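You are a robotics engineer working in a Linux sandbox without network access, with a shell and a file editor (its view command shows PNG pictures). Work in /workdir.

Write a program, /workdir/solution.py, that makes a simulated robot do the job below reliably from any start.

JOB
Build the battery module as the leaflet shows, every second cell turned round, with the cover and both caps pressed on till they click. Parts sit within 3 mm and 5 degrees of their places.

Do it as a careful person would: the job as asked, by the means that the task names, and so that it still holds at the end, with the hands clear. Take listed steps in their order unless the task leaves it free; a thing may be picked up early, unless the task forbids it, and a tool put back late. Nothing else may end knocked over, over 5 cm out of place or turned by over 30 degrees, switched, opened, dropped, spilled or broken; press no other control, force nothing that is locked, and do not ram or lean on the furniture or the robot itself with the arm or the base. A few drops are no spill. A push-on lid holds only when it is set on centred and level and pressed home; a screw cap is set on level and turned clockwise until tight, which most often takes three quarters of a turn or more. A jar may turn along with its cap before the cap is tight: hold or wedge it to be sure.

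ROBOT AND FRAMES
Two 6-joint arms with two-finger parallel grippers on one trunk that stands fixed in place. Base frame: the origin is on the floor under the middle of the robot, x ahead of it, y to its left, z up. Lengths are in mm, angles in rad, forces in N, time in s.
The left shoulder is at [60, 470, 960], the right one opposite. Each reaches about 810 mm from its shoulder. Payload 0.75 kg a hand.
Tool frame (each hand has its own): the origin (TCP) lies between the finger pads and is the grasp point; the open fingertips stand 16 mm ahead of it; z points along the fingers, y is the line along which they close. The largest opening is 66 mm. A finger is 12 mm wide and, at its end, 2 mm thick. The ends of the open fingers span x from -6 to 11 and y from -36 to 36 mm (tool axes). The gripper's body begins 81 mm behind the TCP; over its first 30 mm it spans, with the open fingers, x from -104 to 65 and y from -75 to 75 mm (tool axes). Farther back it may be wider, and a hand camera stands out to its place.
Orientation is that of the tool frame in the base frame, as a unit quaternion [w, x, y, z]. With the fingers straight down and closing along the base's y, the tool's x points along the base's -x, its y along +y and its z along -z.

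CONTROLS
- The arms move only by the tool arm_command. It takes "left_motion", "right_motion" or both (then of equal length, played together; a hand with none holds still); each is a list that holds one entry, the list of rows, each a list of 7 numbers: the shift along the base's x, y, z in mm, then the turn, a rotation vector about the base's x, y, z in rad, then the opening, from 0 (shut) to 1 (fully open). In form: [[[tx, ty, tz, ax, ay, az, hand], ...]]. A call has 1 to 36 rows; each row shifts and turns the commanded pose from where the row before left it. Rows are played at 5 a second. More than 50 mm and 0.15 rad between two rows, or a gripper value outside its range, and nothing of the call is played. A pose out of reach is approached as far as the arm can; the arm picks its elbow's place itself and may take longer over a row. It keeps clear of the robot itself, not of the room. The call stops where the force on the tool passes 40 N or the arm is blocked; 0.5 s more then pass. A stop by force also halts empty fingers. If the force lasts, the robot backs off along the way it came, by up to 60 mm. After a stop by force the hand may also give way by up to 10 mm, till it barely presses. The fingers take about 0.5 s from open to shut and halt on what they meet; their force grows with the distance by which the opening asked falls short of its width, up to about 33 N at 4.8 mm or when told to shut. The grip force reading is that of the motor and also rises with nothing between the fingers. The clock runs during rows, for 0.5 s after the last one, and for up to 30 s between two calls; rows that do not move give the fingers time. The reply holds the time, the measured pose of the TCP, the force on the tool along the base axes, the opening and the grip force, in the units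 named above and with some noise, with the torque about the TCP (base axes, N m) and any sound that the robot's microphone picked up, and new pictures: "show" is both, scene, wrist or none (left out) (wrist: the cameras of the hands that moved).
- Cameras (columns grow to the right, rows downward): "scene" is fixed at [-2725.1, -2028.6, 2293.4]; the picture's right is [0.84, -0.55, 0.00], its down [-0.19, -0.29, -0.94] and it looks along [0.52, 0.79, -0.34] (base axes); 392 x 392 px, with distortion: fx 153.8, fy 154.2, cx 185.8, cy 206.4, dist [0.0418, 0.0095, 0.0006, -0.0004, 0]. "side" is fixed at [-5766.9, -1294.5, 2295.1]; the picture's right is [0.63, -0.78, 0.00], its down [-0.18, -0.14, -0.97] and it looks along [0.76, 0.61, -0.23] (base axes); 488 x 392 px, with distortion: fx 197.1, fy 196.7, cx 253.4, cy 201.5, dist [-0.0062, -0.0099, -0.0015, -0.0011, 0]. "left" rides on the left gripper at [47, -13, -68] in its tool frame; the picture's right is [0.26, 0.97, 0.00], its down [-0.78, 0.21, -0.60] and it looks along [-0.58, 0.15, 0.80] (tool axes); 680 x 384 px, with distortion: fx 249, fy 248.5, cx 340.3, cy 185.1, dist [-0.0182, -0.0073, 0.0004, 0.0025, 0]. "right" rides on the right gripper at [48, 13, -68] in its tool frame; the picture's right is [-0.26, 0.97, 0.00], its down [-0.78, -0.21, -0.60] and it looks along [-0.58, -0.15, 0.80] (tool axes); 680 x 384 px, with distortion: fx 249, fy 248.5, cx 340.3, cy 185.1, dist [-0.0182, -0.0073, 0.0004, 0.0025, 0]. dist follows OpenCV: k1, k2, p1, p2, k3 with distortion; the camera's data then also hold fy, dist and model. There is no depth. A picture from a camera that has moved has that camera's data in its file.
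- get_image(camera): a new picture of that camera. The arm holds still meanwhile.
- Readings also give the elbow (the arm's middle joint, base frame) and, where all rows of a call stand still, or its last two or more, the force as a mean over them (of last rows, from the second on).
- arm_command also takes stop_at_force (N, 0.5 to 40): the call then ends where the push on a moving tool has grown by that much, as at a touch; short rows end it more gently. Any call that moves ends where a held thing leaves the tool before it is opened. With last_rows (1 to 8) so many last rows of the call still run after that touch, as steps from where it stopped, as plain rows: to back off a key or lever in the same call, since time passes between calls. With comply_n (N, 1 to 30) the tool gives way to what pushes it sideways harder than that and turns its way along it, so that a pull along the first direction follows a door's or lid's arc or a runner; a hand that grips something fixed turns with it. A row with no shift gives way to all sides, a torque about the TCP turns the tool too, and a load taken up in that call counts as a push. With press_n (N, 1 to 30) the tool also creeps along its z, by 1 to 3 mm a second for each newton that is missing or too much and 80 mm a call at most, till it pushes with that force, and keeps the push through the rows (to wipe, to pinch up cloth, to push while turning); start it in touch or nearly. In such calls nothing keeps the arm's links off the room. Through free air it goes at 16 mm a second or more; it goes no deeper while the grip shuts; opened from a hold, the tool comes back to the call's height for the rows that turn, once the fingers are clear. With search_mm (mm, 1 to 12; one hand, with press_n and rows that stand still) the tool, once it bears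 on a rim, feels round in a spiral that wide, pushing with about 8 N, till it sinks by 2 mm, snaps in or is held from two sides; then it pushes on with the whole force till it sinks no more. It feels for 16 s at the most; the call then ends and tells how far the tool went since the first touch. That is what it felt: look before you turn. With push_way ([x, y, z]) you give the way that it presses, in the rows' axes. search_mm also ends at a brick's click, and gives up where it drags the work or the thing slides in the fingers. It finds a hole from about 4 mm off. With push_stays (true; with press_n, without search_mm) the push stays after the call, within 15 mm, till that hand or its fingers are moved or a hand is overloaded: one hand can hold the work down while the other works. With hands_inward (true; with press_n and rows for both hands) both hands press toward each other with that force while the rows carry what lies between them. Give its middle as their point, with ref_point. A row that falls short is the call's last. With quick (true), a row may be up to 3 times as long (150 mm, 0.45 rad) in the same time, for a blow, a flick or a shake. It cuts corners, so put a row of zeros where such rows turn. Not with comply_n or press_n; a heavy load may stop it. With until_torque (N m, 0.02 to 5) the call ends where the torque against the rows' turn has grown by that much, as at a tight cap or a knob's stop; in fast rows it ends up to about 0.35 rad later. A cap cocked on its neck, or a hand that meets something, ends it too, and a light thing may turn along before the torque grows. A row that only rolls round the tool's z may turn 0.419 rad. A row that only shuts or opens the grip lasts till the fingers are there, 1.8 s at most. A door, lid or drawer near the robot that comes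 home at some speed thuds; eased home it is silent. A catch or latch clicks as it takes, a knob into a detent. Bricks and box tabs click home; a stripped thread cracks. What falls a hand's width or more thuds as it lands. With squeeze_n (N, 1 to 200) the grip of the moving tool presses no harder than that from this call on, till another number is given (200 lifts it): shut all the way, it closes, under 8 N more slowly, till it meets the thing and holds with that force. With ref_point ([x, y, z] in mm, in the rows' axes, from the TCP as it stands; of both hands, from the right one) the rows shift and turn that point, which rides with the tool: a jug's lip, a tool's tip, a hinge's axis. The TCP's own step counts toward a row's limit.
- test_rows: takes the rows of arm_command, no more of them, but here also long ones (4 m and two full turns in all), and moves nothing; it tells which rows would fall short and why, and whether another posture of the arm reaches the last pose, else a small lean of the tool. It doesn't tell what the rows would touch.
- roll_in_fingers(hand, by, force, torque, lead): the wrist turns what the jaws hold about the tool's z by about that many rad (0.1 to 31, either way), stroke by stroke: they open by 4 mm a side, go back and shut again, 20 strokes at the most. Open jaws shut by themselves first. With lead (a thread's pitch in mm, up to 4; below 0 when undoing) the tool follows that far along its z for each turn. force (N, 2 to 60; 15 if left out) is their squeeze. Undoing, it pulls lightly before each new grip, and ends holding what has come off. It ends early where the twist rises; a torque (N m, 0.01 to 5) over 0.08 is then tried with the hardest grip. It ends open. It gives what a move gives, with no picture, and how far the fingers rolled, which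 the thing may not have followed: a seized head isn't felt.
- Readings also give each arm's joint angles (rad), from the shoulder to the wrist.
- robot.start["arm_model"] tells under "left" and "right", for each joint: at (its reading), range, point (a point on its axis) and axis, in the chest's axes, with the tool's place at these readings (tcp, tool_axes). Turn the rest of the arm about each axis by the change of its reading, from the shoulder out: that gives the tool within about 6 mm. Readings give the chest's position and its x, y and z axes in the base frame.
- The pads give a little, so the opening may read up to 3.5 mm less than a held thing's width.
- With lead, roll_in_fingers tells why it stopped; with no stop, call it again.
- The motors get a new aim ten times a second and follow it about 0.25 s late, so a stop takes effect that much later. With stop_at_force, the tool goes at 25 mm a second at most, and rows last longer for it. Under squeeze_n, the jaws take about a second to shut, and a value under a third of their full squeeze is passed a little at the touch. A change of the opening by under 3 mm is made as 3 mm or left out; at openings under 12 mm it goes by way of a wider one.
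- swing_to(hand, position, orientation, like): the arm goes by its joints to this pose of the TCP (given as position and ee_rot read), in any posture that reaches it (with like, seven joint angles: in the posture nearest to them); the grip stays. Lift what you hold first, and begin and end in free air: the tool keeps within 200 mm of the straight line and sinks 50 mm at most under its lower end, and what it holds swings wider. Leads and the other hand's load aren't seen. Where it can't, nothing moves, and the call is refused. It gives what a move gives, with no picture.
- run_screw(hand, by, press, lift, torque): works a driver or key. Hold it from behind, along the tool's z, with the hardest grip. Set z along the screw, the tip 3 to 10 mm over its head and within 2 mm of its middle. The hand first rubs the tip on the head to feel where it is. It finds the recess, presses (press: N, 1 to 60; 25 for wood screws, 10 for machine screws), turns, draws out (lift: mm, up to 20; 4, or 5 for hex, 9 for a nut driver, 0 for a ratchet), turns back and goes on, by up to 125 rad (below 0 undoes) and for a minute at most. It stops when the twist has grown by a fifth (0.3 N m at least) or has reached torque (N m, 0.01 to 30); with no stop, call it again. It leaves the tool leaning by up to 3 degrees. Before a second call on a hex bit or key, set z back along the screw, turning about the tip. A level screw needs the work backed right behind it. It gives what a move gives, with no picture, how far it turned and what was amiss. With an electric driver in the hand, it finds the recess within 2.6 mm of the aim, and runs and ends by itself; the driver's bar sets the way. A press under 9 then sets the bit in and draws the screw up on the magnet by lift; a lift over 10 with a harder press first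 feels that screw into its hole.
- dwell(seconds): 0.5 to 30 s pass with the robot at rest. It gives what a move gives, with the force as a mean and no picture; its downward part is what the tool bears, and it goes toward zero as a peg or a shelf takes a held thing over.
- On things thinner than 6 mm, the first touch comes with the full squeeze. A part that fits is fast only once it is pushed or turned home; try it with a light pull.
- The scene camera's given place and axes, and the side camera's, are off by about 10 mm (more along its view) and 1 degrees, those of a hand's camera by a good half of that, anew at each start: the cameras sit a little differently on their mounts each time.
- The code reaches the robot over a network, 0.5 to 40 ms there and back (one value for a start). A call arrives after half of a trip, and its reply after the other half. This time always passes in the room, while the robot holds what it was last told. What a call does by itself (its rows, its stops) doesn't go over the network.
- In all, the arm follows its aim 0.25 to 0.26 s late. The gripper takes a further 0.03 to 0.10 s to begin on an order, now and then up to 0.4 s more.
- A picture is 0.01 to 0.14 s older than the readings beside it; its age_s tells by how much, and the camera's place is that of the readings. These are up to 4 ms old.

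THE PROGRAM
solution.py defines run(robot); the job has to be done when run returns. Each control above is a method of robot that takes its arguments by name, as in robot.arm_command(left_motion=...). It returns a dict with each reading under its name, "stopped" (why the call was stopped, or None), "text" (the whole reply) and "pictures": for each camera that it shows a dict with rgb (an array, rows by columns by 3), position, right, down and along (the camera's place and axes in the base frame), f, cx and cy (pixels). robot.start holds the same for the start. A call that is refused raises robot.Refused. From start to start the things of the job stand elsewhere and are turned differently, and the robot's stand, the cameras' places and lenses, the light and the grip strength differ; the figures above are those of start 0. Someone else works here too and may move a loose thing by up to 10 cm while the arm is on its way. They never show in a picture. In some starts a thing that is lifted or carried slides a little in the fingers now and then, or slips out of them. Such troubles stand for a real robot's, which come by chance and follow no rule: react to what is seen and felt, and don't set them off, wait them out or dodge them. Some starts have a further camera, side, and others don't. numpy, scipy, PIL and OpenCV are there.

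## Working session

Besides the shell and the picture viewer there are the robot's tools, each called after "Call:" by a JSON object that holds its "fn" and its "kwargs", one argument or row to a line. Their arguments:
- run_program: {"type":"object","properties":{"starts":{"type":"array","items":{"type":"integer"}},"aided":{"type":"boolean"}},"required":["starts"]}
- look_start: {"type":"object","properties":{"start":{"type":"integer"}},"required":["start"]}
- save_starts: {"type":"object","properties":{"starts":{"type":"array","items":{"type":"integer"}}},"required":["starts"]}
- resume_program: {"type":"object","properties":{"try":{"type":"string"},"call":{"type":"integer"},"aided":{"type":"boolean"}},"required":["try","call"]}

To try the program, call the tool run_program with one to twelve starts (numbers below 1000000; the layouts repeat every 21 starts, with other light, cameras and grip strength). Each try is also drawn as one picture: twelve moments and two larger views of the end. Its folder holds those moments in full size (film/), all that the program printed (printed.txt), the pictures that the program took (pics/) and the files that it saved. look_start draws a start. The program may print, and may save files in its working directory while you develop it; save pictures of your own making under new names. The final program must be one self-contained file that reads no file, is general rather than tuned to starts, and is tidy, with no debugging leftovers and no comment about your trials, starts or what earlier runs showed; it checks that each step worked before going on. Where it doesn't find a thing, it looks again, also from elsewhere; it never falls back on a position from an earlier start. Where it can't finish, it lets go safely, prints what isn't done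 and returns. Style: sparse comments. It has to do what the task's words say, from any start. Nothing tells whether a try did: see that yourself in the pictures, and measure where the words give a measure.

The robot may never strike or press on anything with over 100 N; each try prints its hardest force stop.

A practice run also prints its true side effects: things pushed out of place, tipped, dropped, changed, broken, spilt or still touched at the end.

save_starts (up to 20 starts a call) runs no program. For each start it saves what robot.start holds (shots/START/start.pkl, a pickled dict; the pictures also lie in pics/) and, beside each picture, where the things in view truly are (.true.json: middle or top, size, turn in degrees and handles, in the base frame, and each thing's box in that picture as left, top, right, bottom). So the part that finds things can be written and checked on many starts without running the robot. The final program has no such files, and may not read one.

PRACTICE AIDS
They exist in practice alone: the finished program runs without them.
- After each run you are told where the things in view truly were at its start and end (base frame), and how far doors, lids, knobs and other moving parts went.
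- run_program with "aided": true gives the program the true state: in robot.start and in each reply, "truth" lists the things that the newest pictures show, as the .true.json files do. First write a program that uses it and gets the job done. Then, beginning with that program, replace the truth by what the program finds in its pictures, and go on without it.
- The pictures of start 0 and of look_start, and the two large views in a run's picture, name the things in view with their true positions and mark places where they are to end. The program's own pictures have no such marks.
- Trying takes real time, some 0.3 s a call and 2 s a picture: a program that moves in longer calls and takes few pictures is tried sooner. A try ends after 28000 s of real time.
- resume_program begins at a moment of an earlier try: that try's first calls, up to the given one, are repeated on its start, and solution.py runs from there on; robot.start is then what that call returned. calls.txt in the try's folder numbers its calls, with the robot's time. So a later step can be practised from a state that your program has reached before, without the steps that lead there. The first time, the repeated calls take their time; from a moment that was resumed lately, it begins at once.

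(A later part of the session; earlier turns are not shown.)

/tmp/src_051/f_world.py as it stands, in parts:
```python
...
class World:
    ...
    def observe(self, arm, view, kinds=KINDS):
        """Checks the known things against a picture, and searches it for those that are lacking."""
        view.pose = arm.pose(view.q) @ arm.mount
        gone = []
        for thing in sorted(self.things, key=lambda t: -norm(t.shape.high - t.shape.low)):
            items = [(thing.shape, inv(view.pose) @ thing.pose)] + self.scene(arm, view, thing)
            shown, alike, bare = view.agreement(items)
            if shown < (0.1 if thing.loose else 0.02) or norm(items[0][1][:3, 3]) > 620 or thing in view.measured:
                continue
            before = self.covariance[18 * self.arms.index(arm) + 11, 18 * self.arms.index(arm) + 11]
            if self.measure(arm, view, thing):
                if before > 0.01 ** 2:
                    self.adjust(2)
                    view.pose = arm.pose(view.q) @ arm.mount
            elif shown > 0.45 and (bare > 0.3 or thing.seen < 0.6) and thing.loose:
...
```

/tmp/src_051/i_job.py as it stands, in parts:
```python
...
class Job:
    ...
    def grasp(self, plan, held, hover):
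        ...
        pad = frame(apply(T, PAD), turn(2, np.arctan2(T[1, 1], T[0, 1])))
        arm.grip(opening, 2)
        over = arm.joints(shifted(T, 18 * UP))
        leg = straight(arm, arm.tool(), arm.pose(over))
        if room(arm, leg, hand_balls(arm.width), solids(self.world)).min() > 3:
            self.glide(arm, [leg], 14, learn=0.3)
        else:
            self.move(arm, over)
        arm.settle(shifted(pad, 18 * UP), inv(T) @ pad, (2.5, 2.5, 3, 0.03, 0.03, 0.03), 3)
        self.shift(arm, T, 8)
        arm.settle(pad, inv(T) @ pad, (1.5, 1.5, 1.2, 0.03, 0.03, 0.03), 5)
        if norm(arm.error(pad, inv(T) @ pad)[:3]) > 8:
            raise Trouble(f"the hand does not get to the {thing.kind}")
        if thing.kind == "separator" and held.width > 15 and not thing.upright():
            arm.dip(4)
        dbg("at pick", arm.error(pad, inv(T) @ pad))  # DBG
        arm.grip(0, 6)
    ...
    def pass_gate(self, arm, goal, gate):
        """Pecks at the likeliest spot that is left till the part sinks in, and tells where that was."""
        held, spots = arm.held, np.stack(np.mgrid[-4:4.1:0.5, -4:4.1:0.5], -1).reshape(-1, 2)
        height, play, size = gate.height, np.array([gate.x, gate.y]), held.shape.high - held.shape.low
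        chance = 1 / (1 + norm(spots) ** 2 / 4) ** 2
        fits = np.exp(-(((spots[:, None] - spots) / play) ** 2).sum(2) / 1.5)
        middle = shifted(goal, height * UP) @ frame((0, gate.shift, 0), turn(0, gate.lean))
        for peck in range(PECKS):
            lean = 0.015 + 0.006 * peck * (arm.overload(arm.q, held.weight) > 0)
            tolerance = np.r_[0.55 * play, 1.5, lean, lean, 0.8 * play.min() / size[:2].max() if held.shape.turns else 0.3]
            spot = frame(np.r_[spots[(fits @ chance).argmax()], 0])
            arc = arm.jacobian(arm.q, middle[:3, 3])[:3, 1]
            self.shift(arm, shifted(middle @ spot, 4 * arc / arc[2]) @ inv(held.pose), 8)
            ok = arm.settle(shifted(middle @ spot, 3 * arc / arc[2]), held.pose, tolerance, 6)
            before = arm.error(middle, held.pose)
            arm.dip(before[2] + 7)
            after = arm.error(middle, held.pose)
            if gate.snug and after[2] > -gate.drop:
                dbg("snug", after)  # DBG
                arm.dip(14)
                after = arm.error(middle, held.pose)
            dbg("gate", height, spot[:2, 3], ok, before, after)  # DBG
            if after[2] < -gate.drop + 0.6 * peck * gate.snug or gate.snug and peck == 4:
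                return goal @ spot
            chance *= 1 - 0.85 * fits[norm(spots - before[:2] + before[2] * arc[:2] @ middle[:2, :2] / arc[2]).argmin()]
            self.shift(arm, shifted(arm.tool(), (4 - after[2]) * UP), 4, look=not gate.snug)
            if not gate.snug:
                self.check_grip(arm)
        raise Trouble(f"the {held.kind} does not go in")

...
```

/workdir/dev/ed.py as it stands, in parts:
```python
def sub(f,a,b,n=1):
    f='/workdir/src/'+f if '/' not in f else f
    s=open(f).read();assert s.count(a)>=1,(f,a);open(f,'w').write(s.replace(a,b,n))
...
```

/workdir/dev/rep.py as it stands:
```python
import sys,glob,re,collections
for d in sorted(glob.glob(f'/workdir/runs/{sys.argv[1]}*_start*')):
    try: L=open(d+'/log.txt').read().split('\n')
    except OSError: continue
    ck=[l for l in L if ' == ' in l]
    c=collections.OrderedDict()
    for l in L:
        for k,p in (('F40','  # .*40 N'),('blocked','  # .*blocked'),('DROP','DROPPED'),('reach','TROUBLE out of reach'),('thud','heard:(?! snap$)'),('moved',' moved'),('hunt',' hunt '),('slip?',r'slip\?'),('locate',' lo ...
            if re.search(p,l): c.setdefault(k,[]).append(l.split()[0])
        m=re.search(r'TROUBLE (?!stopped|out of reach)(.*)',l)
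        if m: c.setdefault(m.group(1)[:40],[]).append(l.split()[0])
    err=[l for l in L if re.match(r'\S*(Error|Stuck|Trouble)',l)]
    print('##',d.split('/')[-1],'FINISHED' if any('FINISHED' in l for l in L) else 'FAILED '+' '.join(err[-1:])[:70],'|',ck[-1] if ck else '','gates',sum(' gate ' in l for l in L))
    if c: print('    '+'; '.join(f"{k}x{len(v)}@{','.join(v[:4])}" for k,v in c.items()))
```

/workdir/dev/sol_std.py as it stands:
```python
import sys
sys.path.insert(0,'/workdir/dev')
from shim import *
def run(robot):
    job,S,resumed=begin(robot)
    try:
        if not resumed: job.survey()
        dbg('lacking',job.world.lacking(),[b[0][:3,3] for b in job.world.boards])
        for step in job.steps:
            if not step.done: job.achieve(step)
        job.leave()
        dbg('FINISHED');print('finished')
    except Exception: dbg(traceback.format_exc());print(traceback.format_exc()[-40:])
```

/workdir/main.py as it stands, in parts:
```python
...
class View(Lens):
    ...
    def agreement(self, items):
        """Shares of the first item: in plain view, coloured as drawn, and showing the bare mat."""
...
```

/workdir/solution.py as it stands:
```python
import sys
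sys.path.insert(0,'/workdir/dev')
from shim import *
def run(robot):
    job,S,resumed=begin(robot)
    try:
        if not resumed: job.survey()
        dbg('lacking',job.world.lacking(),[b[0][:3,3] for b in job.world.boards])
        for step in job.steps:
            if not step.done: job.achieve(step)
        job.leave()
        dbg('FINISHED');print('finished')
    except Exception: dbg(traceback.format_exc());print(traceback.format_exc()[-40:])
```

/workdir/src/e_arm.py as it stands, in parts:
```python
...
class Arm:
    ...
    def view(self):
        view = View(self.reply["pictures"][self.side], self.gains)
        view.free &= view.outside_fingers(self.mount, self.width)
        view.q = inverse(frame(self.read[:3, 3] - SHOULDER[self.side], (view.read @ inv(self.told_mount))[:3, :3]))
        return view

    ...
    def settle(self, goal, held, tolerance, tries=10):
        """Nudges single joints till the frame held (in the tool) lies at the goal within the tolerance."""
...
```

Call:
{"fn": "run_program", "kwargs": {
  "starts": [5014,6012,6013,6014,6015,6016,6017,6018],
  "aided": true
}}

```text
start 5014: the program ran to its end; ended at 1596 s after 497 calls; force stops 0; side effects: none; picture: runs/051_start5014/film.png
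truly, at the start (base frame, mm): slim prismatic cell middle [440.0, -217.0, 795.0], turned 42.0 degrees; slim prismatic cell middle [689.0, 106.0, 795.0], turned -46.0 degrees; slim prismatic cell middle [460.0, 203.0, 795.0], turned 5.0 degrees; slim prismatic cell middle [510.0, 412.0, 795.0], turned -65.0 degrees; cell separator middle [612.0, -187.0, 792.0], turned -119.0 degrees; push-on link middle [414.0, -311.0, 748.0], turned -135.0 degrees; cell separator middle [582.0, -239.0, 792.0], turned -119.0 degrees; cell separator middle [553.0, -291.0, 792.0], turned -119.0 degrees; push-on link middle [553.0, -403.0, 748.0], turned 86.0 degrees; module cover middle [774.0, -341.0, 765.0], turned 160.0 degrees; black terminal cap middle [528.0, 288.0, 751.0], turned -136.0 degrees; red terminal cap middle [609.0, 490.0, 751.0], turned -148.0 degrees; module case middle [555.0, 0.0, 798.0], turned -90.0 degrees; separator stand middle [582.0, -239.0, 755.0], turned -119.0 degrees
truly, at the end (base frame, mm): slim prismatic cell middle [554.0, -17.0, 808.0], turned -90.0 degrees; slim prismatic cell middle [554.0, -50.0, 808.0], turned 90.0 degrees; slim prismatic cell middle [554.0, 16.0, 808.0], turned 90.0 degrees; slim prismatic cell middle [554.0, 49.0, 808.0], turned -90.0 degrees; cell separator middle [555.0, 0.0, 819.0], turned -90.0 degrees; cell separator middle [553.0, 31.0, 819.0], turned -90.0 degrees; cell separator middle [554.0, -34.0, 819.0], turned -90.0 degrees; module cover middle [554.0, 0.0, 866.0], turned -90.0 degrees; black terminal cap middle [524.0, 49.0, 878.0], turned 103.0 degrees; red terminal cap middle [524.0, -50.0, 878.0], turned -149.0 degrees
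finished

start 6012: the program ran to its end; ended at 1342 s after 443 calls; force stops 0; side effects: none; picture: runs/051_start6012/film.png
truly, at the start (base frame, mm): slim prismatic cell middle [379.0, 79.0, 795.0], turned -81.0 degrees; slim prismatic cell middle [630.0, 182.0, 795.0], turned -167.0 degrees; slim prismatic cell middle [455.0, 163.0, 795.0], turned -94.0 degrees; slim prismatic cell middle [430.0, 288.0, 795.0], turned 143.0 degrees; cell separator middle [481.0, -250.0, 792.0], turned -85.0 degrees; push-on link middle [405.0, -199.0, 748.0], turned 81.0 degrees; cell separator middle [485.0, -310.0, 792.0], turned -85.0 degrees; push-on link middle [619.0, -138.0, 748.0], turned 29.0 degrees; cell separator middle [490.0, -370.0, 792.0], turned -85.0 degrees; push-on link middle [286.0, -272.0, 748.0], turned 138.0 degrees; module cover middle [653.0, -334.0, 765.0], turned 73.0 degrees; black terminal cap middle [567.0, 310.0, 751.0], turned 166.0 degrees; red terminal cap middle [535.0, 388.0, 751.0], turned -124.0 degrees; module case middle [505.0, -50.0, 798.0], turned -90.0 degrees; separator stand middle [485.0, -310.0, 755.0], turned -85.0 degrees
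truly, at the end (base frame, mm): slim prismatic cell middle [504.0, -67.0, 808.0], turned -90.0 degrees; slim prismatic cell middle [504.0, -100.0, 808.0], turned 90.0 degrees; slim prismatic cell middle [504.0, -34.0, 808.0], turned 90.0 degrees; slim prismatic cell middle [504.0, 0.0, 808.0], turned -90.0 degrees; cell separator middle [504.0, -18.0, 819.0], turned -90.0 degrees; cell separator middle [505.0, -84.0, 819.0], turned -90.0 degrees; module cover middle [504.0, -50.0, 866.0], turned -89.0 degrees; black terminal cap middle [474.0, -1.0, 878.0], turned -163.0 degrees; red terminal cap middle [475.0, -100.0, 878.0], turned 87.0 degrees; separator stand middle [485.0, -310.0, 755.0], turned -86.0 degrees
finished

start 6013: the program ran to its end; ended at 1420 s after 486 calls; force stops 0; side effects: none; picture: runs/051_start6013/film.png
truly, at the start (base frame, mm): slim prismatic cell middle [607.0, -171.0, 795.0], turned 125.0 degrees; slim prismatic cell middle [475.0, -2.0, 795.0], turned -68.0 degrees; slim prismatic cell middle [532.0, 97.0, 795.0], turned -163.0 degrees; slim prismatic cell middle [358.0, 110.0, 795.0], turned -114.0 degrees; cell separator middle [430.0, -389.0, 792.0], turned -111.0 degrees; push-on link middle [272.0, -323.0, 748.0], turned 166.0 degrees; cell separator middle [409.0, -445.0, 792.0], turned -111.0 degrees; push-on link middle [302.0, -240.0, 748.0], turned -130.0 degrees; cell separator middle [388.0, -502.0, 792.0], turned -111.0 degrees; push-on link middle [557.0, -314.0, 748.0], turned -24.0 degrees; module cover middle [582.0, -525.0, 765.0], turned -50.0 degrees; black terminal cap middle [389.0, 268.0, 751.0], turned -88.0 degrees; red terminal cap middle [599.0, 173.0, 751.0], turned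 -92.0 degrees; module case middle [455.0, -200.0, 798.0], turned -90.0 degrees; separator stand middle [409.0, -445.0, 755.0], turned -111.0 degrees
truly, at the end (base frame, mm): slim prismatic cell middle [454.0, -217.0, 808.0], turned -90.0 degrees; slim prismatic cell middle [454.0, -151.0, 808.0], turned -90.0 degrees; slim prismatic cell middle [454.0, -250.0, 808.0], turned 90.0 degrees; slim prismatic cell middle [454.0, -184.0, 808.0], turned 90.0 degrees; module cover middle [454.0, -201.0, 866.0], turned -90.0 degrees; black terminal cap middle [425.0, -151.0, 878.0], turned 123.0 degrees; red terminal cap middle [424.0, -250.0, 878.0], turned 116.0 degrees; separator stand middle [409.0, -446.0, 755.0], turned -110.0 degrees; module case middle [454.0, -201.0, 798.0], turned -90.0 degrees
finished

start 6014: the program ran to its end; ended at 1397 s after 514 calls; force stops 0; side effects: none; picture: runs/051_start6014/film.png
truly, at the start (base frame, mm): slim prismatic cell middle [412.0, -11.0, 795.0], turned -15.0 degrees; slim prismatic cell middle [575.0, 108.0, 795.0], turned 70.0 degrees; slim prismatic cell middle [629.0, 236.0, 795.0], turned -98.0 degrees; slim prismatic cell middle [627.0, 345.0, 795.0], turned -74.0 degrees; cell separator middle [570.0, -245.0, 792.0], turned -96.0 degrees; push-on link middle [322.0, -140.0, 748.0], turned -84.0 degrees; cell separator middle [564.0, -305.0, 792.0], turned -96.0 degrees; push-on link middle [535.0, -511.0, 748.0], turned -28.0 degrees; cell separator middle [557.0, -364.0, 792.0], turned -96.0 degrees; push-on link middle [378.0, -391.0, 748.0], turned -12.0 degrees; module cover middle [709.0, -492.0, 765.0], turned 171.0 degrees; black terminal cap middle [440.0, 466.0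, 751.0], turned 141.0 degrees; red terminal cap middle [401.0, 246.0, 751.0], turned 134.0 degrees; module case middle [505.0, -50.0, 798.0], turned -90.0 degrees
truly, at the end (base frame, mm): slim prismatic cell middle [505.0, -66.0, 808.0], turned -90.0 degrees; slim prismatic cell middle [505.0, -100.0, 808.0], turned 90.0 degrees; slim prismatic cell middle [505.0, -33.0, 808.0], turned 90.0 degrees; slim prismatic cell middle [506.0, 0.0, 808.0], turned -90.0 degrees; cell separator middle [505.0, -15.0, 819.0], turned -90.0 degrees; cell separator middle [506.0, -50.0, 819.0], turned -90.0 degrees; cell separator middle [504.0, -83.0, 819.0], turned -90.0 degrees; module cover middle [505.0, -50.0, 866.0], turned -90.0 degrees; black terminal cap middle [475.0, 0.0, 878.0], turned -10.0 degrees; red terminal cap middle [475.0, -99.0, 878.0], turned -18.0 degrees; separator stand middle [564.0, -305.0, 755.0], turned -97.0 degrees
finished

start 6015: the program ran to its end; ended at 1408 s after 470 calls; force stops 0; side effects: none; picture: runs/051_start6015/film.png
truly, at the start (base frame, mm): slim prismatic cell middle [387.0, -185.0, 795.0], turned -148.0 degrees; slim prismatic cell middle [660.0, 72.0, 795.0], turned -156.0 degrees; slim prismatic cell middle [412.0, 145.0, 795.0], turned -114.0 degrees; slim prismatic cell middle [541.0, 115.0, 795.0], turned -76.0 degrees; cell separator middle [509.0, -339.0, 792.0], turned -66.0 degrees; push-on link middle [686.0, -457.0, 748.0], turned -176.0 degrees; cell separator middle [534.0, -394.0, 792.0], turned -66.0 degrees; push-on link middle [749.0, -333.0, 748.0], turned -86.0 degrees; cell separator middle [559.0, -448.0, 792.0], turned -66.0 degrees; push-on link middle [668.0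, -211.0, 748.0], turned -75.0 degrees; module cover middle [601.0, -647.0, 765.0], turned 105.0 degrees; red terminal cap middle [476.0, 381.0, 751.0], turned -167.0 degrees; module case middle [555.0, -150.0, 798.0], turned -90.0 degrees; separator stand middle [534.0, -394.0, 755.0], turned -66.0 degrees
truly, at the end (base frame, mm): slim prismatic cell middle [556.0, -100.0, 808.0], turned -90.0 degrees; slim prismatic cell middle [555.0, -200.0, 808.0], turned 90.0 degrees; slim prismatic cell middle [555.0, -167.0, 808.0], turned -90.0 degrees; slim prismatic cell middle [554.0, -134.0, 808.0], turned 90.0 degrees; cell separator middle [554.0, -118.0, 819.0], turned -90.0 degrees; module cover middle [555.0, -150.0, 866.0], turned -90.0 degrees; black terminal cap middle [525.0, -101.0, 878.0], turned -142.0 degrees; red terminal cap middle [525.0, -200.0, 878.0], turned -112.0 degrees; separator stand middle [534.0, -394.0, 755.0], turned -66.0 degrees
finished

start 6016: the program ran to its end; ended at 1680 s after 551 calls; force stops 0; side effects: none; picture: runs/051_start6016/film.png
truly, at the start (base frame, mm): slim prismatic cell middle [501.0, 123.0, 795.0], turned -8.0 degrees; slim prismatic cell middle [621.0, 133.0, 795.0], turned -9.0 degrees; slim prismatic cell middle [625.0, 215.0, 795.0], turned -91.0 degrees; slim prismatic cell middle [465.0, 273.0, 795.0], turned 53.0 degrees; cell separator middle [533.0, -227.0, 792.0], turned -99.0 degrees; push-on link middle [502.0, -35.0, 748.0], turned 71.0 degrees; cell separator middle [524.0, -287.0, 792.0], turned -99.0 degrees; push-on link middle [655.0, -172.0, 748.0], turned -142.0 degrees; cell separator middle [514.0, -346.0, 792.0], turned -99.0 degrees; module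 cover middle [754.0, -366.0, 765.0], turned 158.0 degrees; red terminal cap middle [478.0, 361.0, 751.0], turned -82.0 degrees; module case middle [605.0, -50.0, 798.0], turned -90.0 degrees; separator stand middle [524.0, -287.0, 755.0], turned -99.0 degrees
truly, at the end (base frame, mm): slim prismatic cell middle [604.0, -66.0, 808.0], turned -90.0 degrees; slim prismatic cell middle [604.0, -100.0, 808.0], turned 90.0 degrees; slim prismatic cell middle [604.0, -33.0, 808.0], turned 90.0 degrees; slim prismatic cell middle [604.0, 0.0, 808.0], turned -90.0 degrees; cell separator middle [604.0, -18.0, 819.0], turned -90.0 degrees; cell separator middle [605.0, -50.0, 819.0], turned -90.0 degrees; cell separator middle [605.0, -83.0, 819.0], turned -90.0 degrees; module cover middle [604.0, -50.0, 866.0], turned -90.0 degrees; black terminal cap middle [574.0, -1.0, 878.0], turned -124.0 degrees; red terminal cap middle [575.0, -100.0, 878.0], turned 99.0 degrees; separator stand middle [523.0, -290.0, 755.0], turned -100.0 degrees
finished

start 6017: the program ran to its end; ended at 1553 s after 556 calls; force stops 0; side effects: none; picture: runs/051_start6017/film.png
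truly, at the start (base frame, mm): slim prismatic cell middle [670.0, -125.0, 795.0], turned -44.0 degrees; slim prismatic cell middle [558.0, 8.0, 795.0], turned 10.0 degrees; slim prismatic cell middle [378.0, 0.0, 795.0], turned -117.0 degrees; slim prismatic cell middle [435.0, 233.0, 795.0], turned -170.0 degrees; cell separator middle [503.0, -372.0, 792.0], turned -57.0 degrees; push-on link middle [427.0, -234.0, 748.0], turned -54.0 degrees; cell separator middle [536.0, -422.0, 792.0], turned -57.0 degrees; cell separator middle [568.0, -473.0, 792.0], turned -57.0 degrees; push-on link middle [321.0, -322.0, 748.0], turned -71.0 degrees; module cover middle [754.0, -384.0, 765.0], turned -95.0 degrees; black terminal cap middle [647.0, 375.0, 751.0], turned 82.0 degrees; red terminal cap middle [611.0, 314.0, 751.0], turned -46.0 degrees; module case middle [555.0, -150.0, 798.0], turned -90.0 degrees
truly, at the end (base frame, mm): slim prismatic cell middle [554.0, -200.0, 808.0], turned 90.0 degrees; slim prismatic cell middle [554.0, -133.0, 808.0], turned 90.0 degrees; slim prismatic cell middle [554.0, -101.0, 808.0], turned -90.0 degrees; slim prismatic cell middle [554.0, -167.0, 808.0], turned -90.0 degrees; cell separator middle [554.0, -117.0, 819.0], turned -90.0 degrees; module cover middle [554.0, -150.0, 866.0], turned -90.0 degrees; black terminal cap middle [525.0, -100.0, 878.0], turned 82.0 degrees; red terminal cap middle [524.0, -199.0, 878.0], turned -169.0 degrees; separator stand middle [538.0, -426.0, 755.0], turned -58.0 degrees
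finished

start 6018: the program ran to its end; ended at 1314 s after 411 calls; force stops 0; side effects: none; picture: runs/051_start6018/film.png
truly, at the start (base frame, mm): slim prismatic cell middle [637.0, -82.0, 795.0], turned 180.0 degrees; slim prismatic cell middle [438.0, 99.0, 795.0], turned -20.0 degrees; slim prismatic cell middle [583.0, 201.0, 795.0], turned 165.0 degrees; slim prismatic cell middle [493.0, 233.0, 795.0], turned -64.0 degrees; cell separator middle [400.0, -205.0, 792.0], turned -61.0 degrees; push-on link middle [607.0, -240.0, 748.0], turned -2.0 degrees; cell separator middle [430.0, -258.0, 792.0], turned -61.0 degrees; push-on link middle [378.0, -423.0, 748.0], turned 84.0 degrees; cell separator middle [459.0, -310.0, 792.0], turned -61.0 degrees; push-on link middle [512.0, -397.0, 748.0], turned 126.0 degrees; module cover middle [636.0, -379.0, 765.0], turned -69.0 degrees; black terminal cap middle [663.0, 305.0, 751.0], turned 122.0 degrees; red terminal cap middle [469.0, 303.0, 751.0], turned -21.0 degrees; module case middle [505.0, -50.0, 798.0], turned -90.0 degrees; separator stand middle [430.0, -258.0, 755.0], turned -61.0 degrees
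truly, at the end (base frame, mm): slim prismatic cell middle [504.0, -33.0, 808.0], turned 90.0 degrees; slim prismatic cell middle [505.0, -67.0, 808.0], turned -90.0 degrees; slim prismatic cell middle [504.0, -100.0, 808.0], turned 90.0 degrees; slim prismatic cell middle [504.0, 0.0, 808.0], turned -90.0 degrees; cell separator middle [503.0, -18.0, 819.0], turned -90.0 degrees; cell separator middle [505.0, -83.0, 819.0], turned -90.0 degrees; cell separator middle [505.0, -50.0, 819.0], turned -91.0 degrees; module cover middle [504.0, -50.0, 866.0], turned -90.0 degrees; black terminal cap middle [474.0, -1.0, 878.0], turned 63.0 degrees; red terminal cap middle [475.0, -100.0, 878.0], turned -170.0 degrees; separator stand middle [430.0, -258.0, 755.0], turned -61.0 degrees
finished
```

```bash
cd /workdir; diff -rq src /tmp/src_051; cmp solution.py dev/sol_std.py; python3 dev/rep.py 051 | cut -c1-260; grep -h " placed " runs/05[01]_start*/log.txt | grep -o "true.*" | tr -d '()' | awk '{d=sqrt($2*$2+$3*$3+$4*$4); if(d>2.4) print}' | sort | uniq -c | sort -rn | head -20
```

```text
## 051_start5014 FINISHED | 483 == red cap t=1550 cpu=140 435MB gates 27
    setdownx3@125,148,270; movedx1@132
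## 051_start6012 FINISHED | 428 == red cap t=1295 cpu=127 357MB gates 25
    setdownx3@87,132,334; slip?x1@299
## 051_start6013 FINISHED | 471 == red cap t=1380 cpu=152 489MB gates 26
    setdownx2@92,437; thudx1@147; DROPx1@147; huntx2@150,161; no way to pick the cellx1@152; LYINGx2@161,175; slip?x5@202,222,222,265
## 051_start6014 FINISHED | 498 == red cap t=1348 cpu=134 311MB gates 36
    setdownx2@100,143; the separator does not go inx1@259
## 051_start6015 FINISHED | 455 == red cap t=1374 cpu=143 495MB gates 27
    slip?x3@31,56,332; setdownx4@58,105,154,434; movedx1@420; huntx1@422
## 051_start6016 FINISHED | 534 == red cap t=1636 cpu=150 502MB gates 26
    setdownx5@33,83,134,183; locatex1@447
## 051_start6017 FINISHED | 539 == red cap t=1507 cpu=146 469MB gates 33
    setdownx4@62,110,164,500; slip?x2@176,426; huntx1@516; missed the red capx1@516
## 051_start6018 FINISHED | 396 == red cap t=1267 cpu=123 350MB gates 25
    setdownx1@126
      1 true -6.0 0.0 -1.0
```

```bash
cd /workdir; grep -H "true (-6.0" runs/05[01]_start*/log.txt | cut -c1-150; sed -n '/^4[2-6][0-9] /p' runs/051_start6016/log.txt | grep -v " lean " | cut -c1-160; echo; sed -n '/^49[0-9] /p;/^5[0-2][0-9] /p' runs/051_start6017/log.txt | cut -c1-160
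```

```text
runs/050_start5014/log.txt:391 placed 0.00 0.45 0.00 -0.16 true (-6.0 0.0 -1.0)
runs/050_start5014/log.txt:393 inspect 0.00 0.46 0.00 -0.16 true (-6.0 0.0 -1.0)
runs/050_start5014/log.txt:395 inspect 0.00 0.48 0.00 -0.16 true (-6.0 0.0 -1.0)
runs/050_start5014/log.txt:399 inspect 0.00 0.16 0.00 -0.08 true (-6.0 0.0 -1.0)
423 placed 0.64 4.10 0.05 3.72 true (-2.0 1.0 -0.2)
423 == cover t=1320 cpu=128 418MB
431 touch right 45.00 [2.3 -0.2 4.6 | -0.4 -0.1 -0.1]
445 inspect 0.75 1.45 0.01 1.32 true (1.0 0.0 0.8)
447 locate 0.95 [0.5 -0.5 1.4 | -0.2 -0.2 0.5]
451 touch right 45.00 [0.1 0.7 1.7 | -0.1 0.1 0.1]
456   # arm_command heard: snap
460 inspect 0.75 0.73 0.01 0.14 true (0.0 0.0 -0.2)
460 == black cap t=1421 cpu=133 418MB
460 pick black cap left (520.2 393.6 739.9) cost 2.0 0 8 True tilt 45 24 over 0.0 q2 1.57 

494 at pick [-0.1 -0.0 -0.7 | 0.3 -0.3 0.1]
495 width 22.50 [0.5 -0.9 -0.1 | 0.1 -0.5 0.0]
496 grip 0.95 87 [0.4 0.1 0.8 | 0.5 -0.3 0.1] 22.50
496 == red cap t=1386 cpu=133 469MB
496 place red cap (420.0 0.0 740.0) cost 3.4 0 False over 0.0 q2 1.13
498 == above t=1396 cpu=134 469MB
498 grip 0.90 117 [-0.1 0.0 0.1 | 0.0 0.1 -0.0] 22.50
500 set down [423.2 -1.1 741.7 | 0.6 -0.4 -44.2]
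502 == red cap t=1405 cpu=134 469MB
502 pick red cap right (423.1 -1.1 740.0) cost 0.4 0 8 True tilt 15 24 over 0.0 q2 1.12 
511 at pick [-0.2 1.1 -0.5 | -0.3 -0.0 0.2]
512 width 0.00 [-0.1 1.0 -0.5 | -0.3 -0.1 0.2]
516 hunt red cap (415.0 0.0) True
516 TROUBLE missed the red cap
516 == red cap t=1441 cpu=140 469MB
516 pick red cap right (512.4 31.8 740.0) cost 1.6 0 8 True tilt 35 24 over 0.0 q2 0.95 
523 at pick [0.2 -0.7 0.8 | -0.1 0.3 -0.0]
524 width 22.50 [0.1 -0.7 1.0 | -0.1 0.3 -0.0]
525 grip 0.99 104 [0.7 -0.2 0.2 | -0.2 -0.2 0.0] 22.50
525 == red cap t=1466 cpu=144 469MB
525 place red cap (527.9 -200.7 866.9) cost 0.2 0 True over 0.0 q2 1.35
528 == above t=1489 cpu=144 469MB
528 grip 0.97 106 [-0.0 -0.0 -0.0 | -0.0 0.1 -0.0] 22.50
```

```bash
cd /workdir; sed -n '/^2[01][0-9] /p;/^2[2-7][0-9] /p' runs/051_start6014/log.txt | grep " gate \|place \|pick \|end \|placed" | cut -c1-160
```

```text
200 placed 0.17 1.33 0.01 -0.33 true (-1.0 1.0 0.0)
200 pick separator 2 right (560.6 -312.6 746.0) cost 1.6 0 8 True tilt 30 3 over 0.0 q2 1.72 
207 at pick [-0.5 0.1 -1.0 | 0.0 0.1 -0.1]
209 place separator 2 (504.8 -56.5 773.1) cost 1.0 14 True over 0.0 q2 0.92
213 gate 76.50 (0.0 0.0) True [-0.4 -0.0 4.1 | -0.2 -0.0 -0.3] [0.4 1.1 -1.0 | 0.5 -0.4 -0.2]
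217 gate 76.50 (0.0 -1.0) True [0.8 -1.9 3.8 | -0.3 0.1 -0.2] [0.8 -3.1 -0.6 | 0.0 -0.1 -0.2]
226 gate 76.50 (0.0 0.5) False [0.2 0.8 2.4 | 0.1 -0.3 -0.0] [-0.4 0.5 -1.4 | 0.5 -0.2 0.1]
233 gate 76.50 (-0.5 -1.0) True [-0.6 -1.9 3.5 | 0.0 0.0 -0.0] [-0.0 -0.9 -1.4 | 0.4 -0.2 0.0]
242 gate 76.50 (0.0 2.5) True [-0.9 2.3 3.2 | -0.0 -0.1 -0.2] [-2.4 1.6 -1.6 | 0.1 -0.0 0.1]
245 gate 76.50 (-0.5 0.0) True [-1.8 -0.0 3.6 | -0.1 0.1 -0.2] [-0.8 1.7 -1.4 | 0.5 -0.3 -0.2]
254 gate 76.50 (-0.5 -2.5) False [-1.7 -2.2 4.1 | 0.3 -0.2 -0.3] [-2.1 -3.0 -1.5 | 0.6 -0.2 0.0]
258 gate 76.50 (0.0 -3.0) True [0.1 -3.3 3.5 | 0.1 -0.2 0.3] [0.1 -1.9 -1.5 | 0.4 -0.4 -0.1]
267 gate 76.50 (0.0 0.0) True [0.4 -0.1 4.3 | -0.2 -0.0 -0.1] [0.8 1.1 -1.6 | 0.4 -0.3 -0.1]
272 gate 76.50 (0.0 -1.0) True [0.0 -1.2 2.0 | 0.1 -0.0 0.0] [2.1 0.7 -11.9 | 1.0 -0.8 0.1]
```

```bash
cd /workdir; cat dev/final.py; python3 dev/final.py; wc solution.py; python3 -m pyflakes solution.py 2>&1 | head; grep -n "dbg\|DBG\|snap(\|checkpoint\|TRACE\|open(\|pickle" solution.py | head; head -40 solution.py; awk 'length>140' solution.py | wc -l; python3 - <<'E'
import ast,re,collections
s=open('/workdir/solution.py').read();t=ast.parse(s)
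names=[n.name for n in ast.walk(t) if isinstance(n,(ast.FunctionDef,ast.ClassDef))]+[x.id for n in t.body if isinstance(n,ast.Assign) for tt in n.targets for x in ast.walk(tt) if isinstance(x,ast.Name)]
print('unused',[n for n in names if len(re.findall(r'\b'+n+r'\b',s))<2])
for f in ast.walk(t):
    if isinstance(f,ast.FunctionDef):
        st={x.id for x in ast.walk(f) if isinstance(x,ast.Name) and isinstance(x.ctx,ast.Store)};ld={x.id for x in ast.walk(f) if isinstance(x,ast.Name) and isinstance(x.ctx,ast.Load)}
        u=(st|{a.arg for a in f.args.args})-ld-{'_','self'}
        if u: print(f.name,u)
E
```

```text
"""writes the self-contained program: final.py [target]"""
import glob,sys,re,ast
src='\n\n'.join(open(f).read() for f in sorted(glob.glob('/workdir/src/*.py')))
src=''.join(l for l in src.splitlines(True) if not l.rstrip().endswith('# DBG'))
ast.parse(src);assert not re.search(r'\b(dbg|snap\(|checkpoint|TRACE|DBG)',src)
open(sys.argv[1] if len(sys.argv)>1 else '/workdir/solution.py','w').write(src);print(len(src.splitlines()),'lines',max(map(len,src.splitlines())),'wide')
2415 lines 162 wide
  2415  16654 129469 solution.py
python3.13: No module named pyflakes
"""Builds the battery module: four cells, three separators, three links, the cover and two caps.

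Parts are found with the hand cameras and measured by fitting their drawn edges to the pictures.
The same sightings calibrate the arms. Every part is carried with a grasp that suits both its pick
and its place, by way of the table where no single grasp does. Lengths are in mm, angles in rad.
"""
import itertools
from collections import namedtuple
from contextlib import suppress
from functools import lru_cache

import cv2
import numpy as np
from scipy.spatial import ConvexHull
from scipy.spatial.transform import Rotation

TABLE = 740.0
UP = np.array([0.0, 0.0, 1.0])


class Trouble(Exception):
    """Something did not work and may be tried again."""


class Stuck(Exception):
    """The job cannot go on."""


# ---------------------------------------------------------------- frames

def turn(axis, angle):
    c, s = np.cos(angle), np.sin(angle)
    i, j = (axis + 1) % 3, (axis + 2) % 3
    R = np.zeros(np.shape(angle) + (3, 3))
    R[..., axis, axis] = 1
    R[..., i, i] = R[..., j, j] = c
    R[..., i, j], R[..., j, i] = -s, s
    return R


1
unused ['run']
observe {'alike'}
pass_gate {'ok'}
```

```bash
cd /workdir/dev; python3 - <<'E'
from ed import *
sub('f_world.py','''            shown, alike, bare = view.agreement(items)''','''            shown, _, bare = view.agreement(items)''')
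sub('i_job.py','''            ok = arm.settle(''','''            arm.settle(''')
sub('i_job.py','''spot[:2, 3], ok, before''','''spot[:2, 3], True, before''')
E
python3 build.py; python3 final.py; awk 'length>132 {print FILENAME": "FNR": "$0}' ../src/*.py | grep -v DBG
```

```text
2415 lines 162 wide
../src/c_vision.py: 188:         return left.var() / (shown.var() + 1e-9) + (np.abs(layers[..., 0] - coloured) > 0.75)[free].sum() / (coloured[free].sum() + 1)
../src/d_search.py: 13:          "separator": [Rest(0, 90), Rest(0, 90, 30), Rest(0, 90, 14), Rest(0, 40, 24), Rest(0, 36, 3), Rest(0, 68, 0), Rest(0, 110, 0)],
../src/g_plan.py: 165:         goals, tweaks = self.step.goals(self.world), [Tweak(lift, 0, 2.5, self.step.gates[0].height + 10) for lift in self.step.lifts]
../src/g_plan.py: 236:                                                                   np.isfinite(self.placing[a][0]))[0]).min() for a in self.world.arms)
../src/g_plan.py: 270:                 and clearance(path, part_balls(thing.kind), obstacles, False).min() > min(clearance(path[:1], part_balls(thing.kind), obstacles, False)[0] - 2, 5)
../src/g_plan.py: 293:     obstacles, balls, R, size = solids(world, [thing]), part_balls(thing.kind), thing.pose[:3, :3], thing.shape.high - thing.shape.low
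../src/g_plan.py: 396:     for lift, angle, side in [(0, 0, 0), *itertools.product((15, 30, 60), (0.05, 0.1, 0.16, 0.23, 0.3, 0.4, 0.55) * held.firm, (1, -1))]:
../src/g_plan.py: 401:         legs, inward = (up, aside, np.vstack([up[::-1] + aside[-1] - up[-1], straight(arm, B, C)])), np.r_[(arm.base() - C)[:2, 3], 0]
../src/i_job.py: 138:             if room(arm, q[None], hand_balls(OPEN), solids(self.world))[0] > 4 and route(self.world, arm, arm.q, q, None, arm.width):
../src/i_job.py: 299:             k = np.argmin([view.misfit(inv(arm.mount) @ pose, others) * (1 + 2 * abs(angle)) + 100 * (slide > 0) + 100 * (angle != 0)
../src/i_job.py: 335:         for plan in itertools.chain(itertools.islice(self.planner.places(arm), skip, 12), itertools.islice(self.planner.places(arm), skip)):
```

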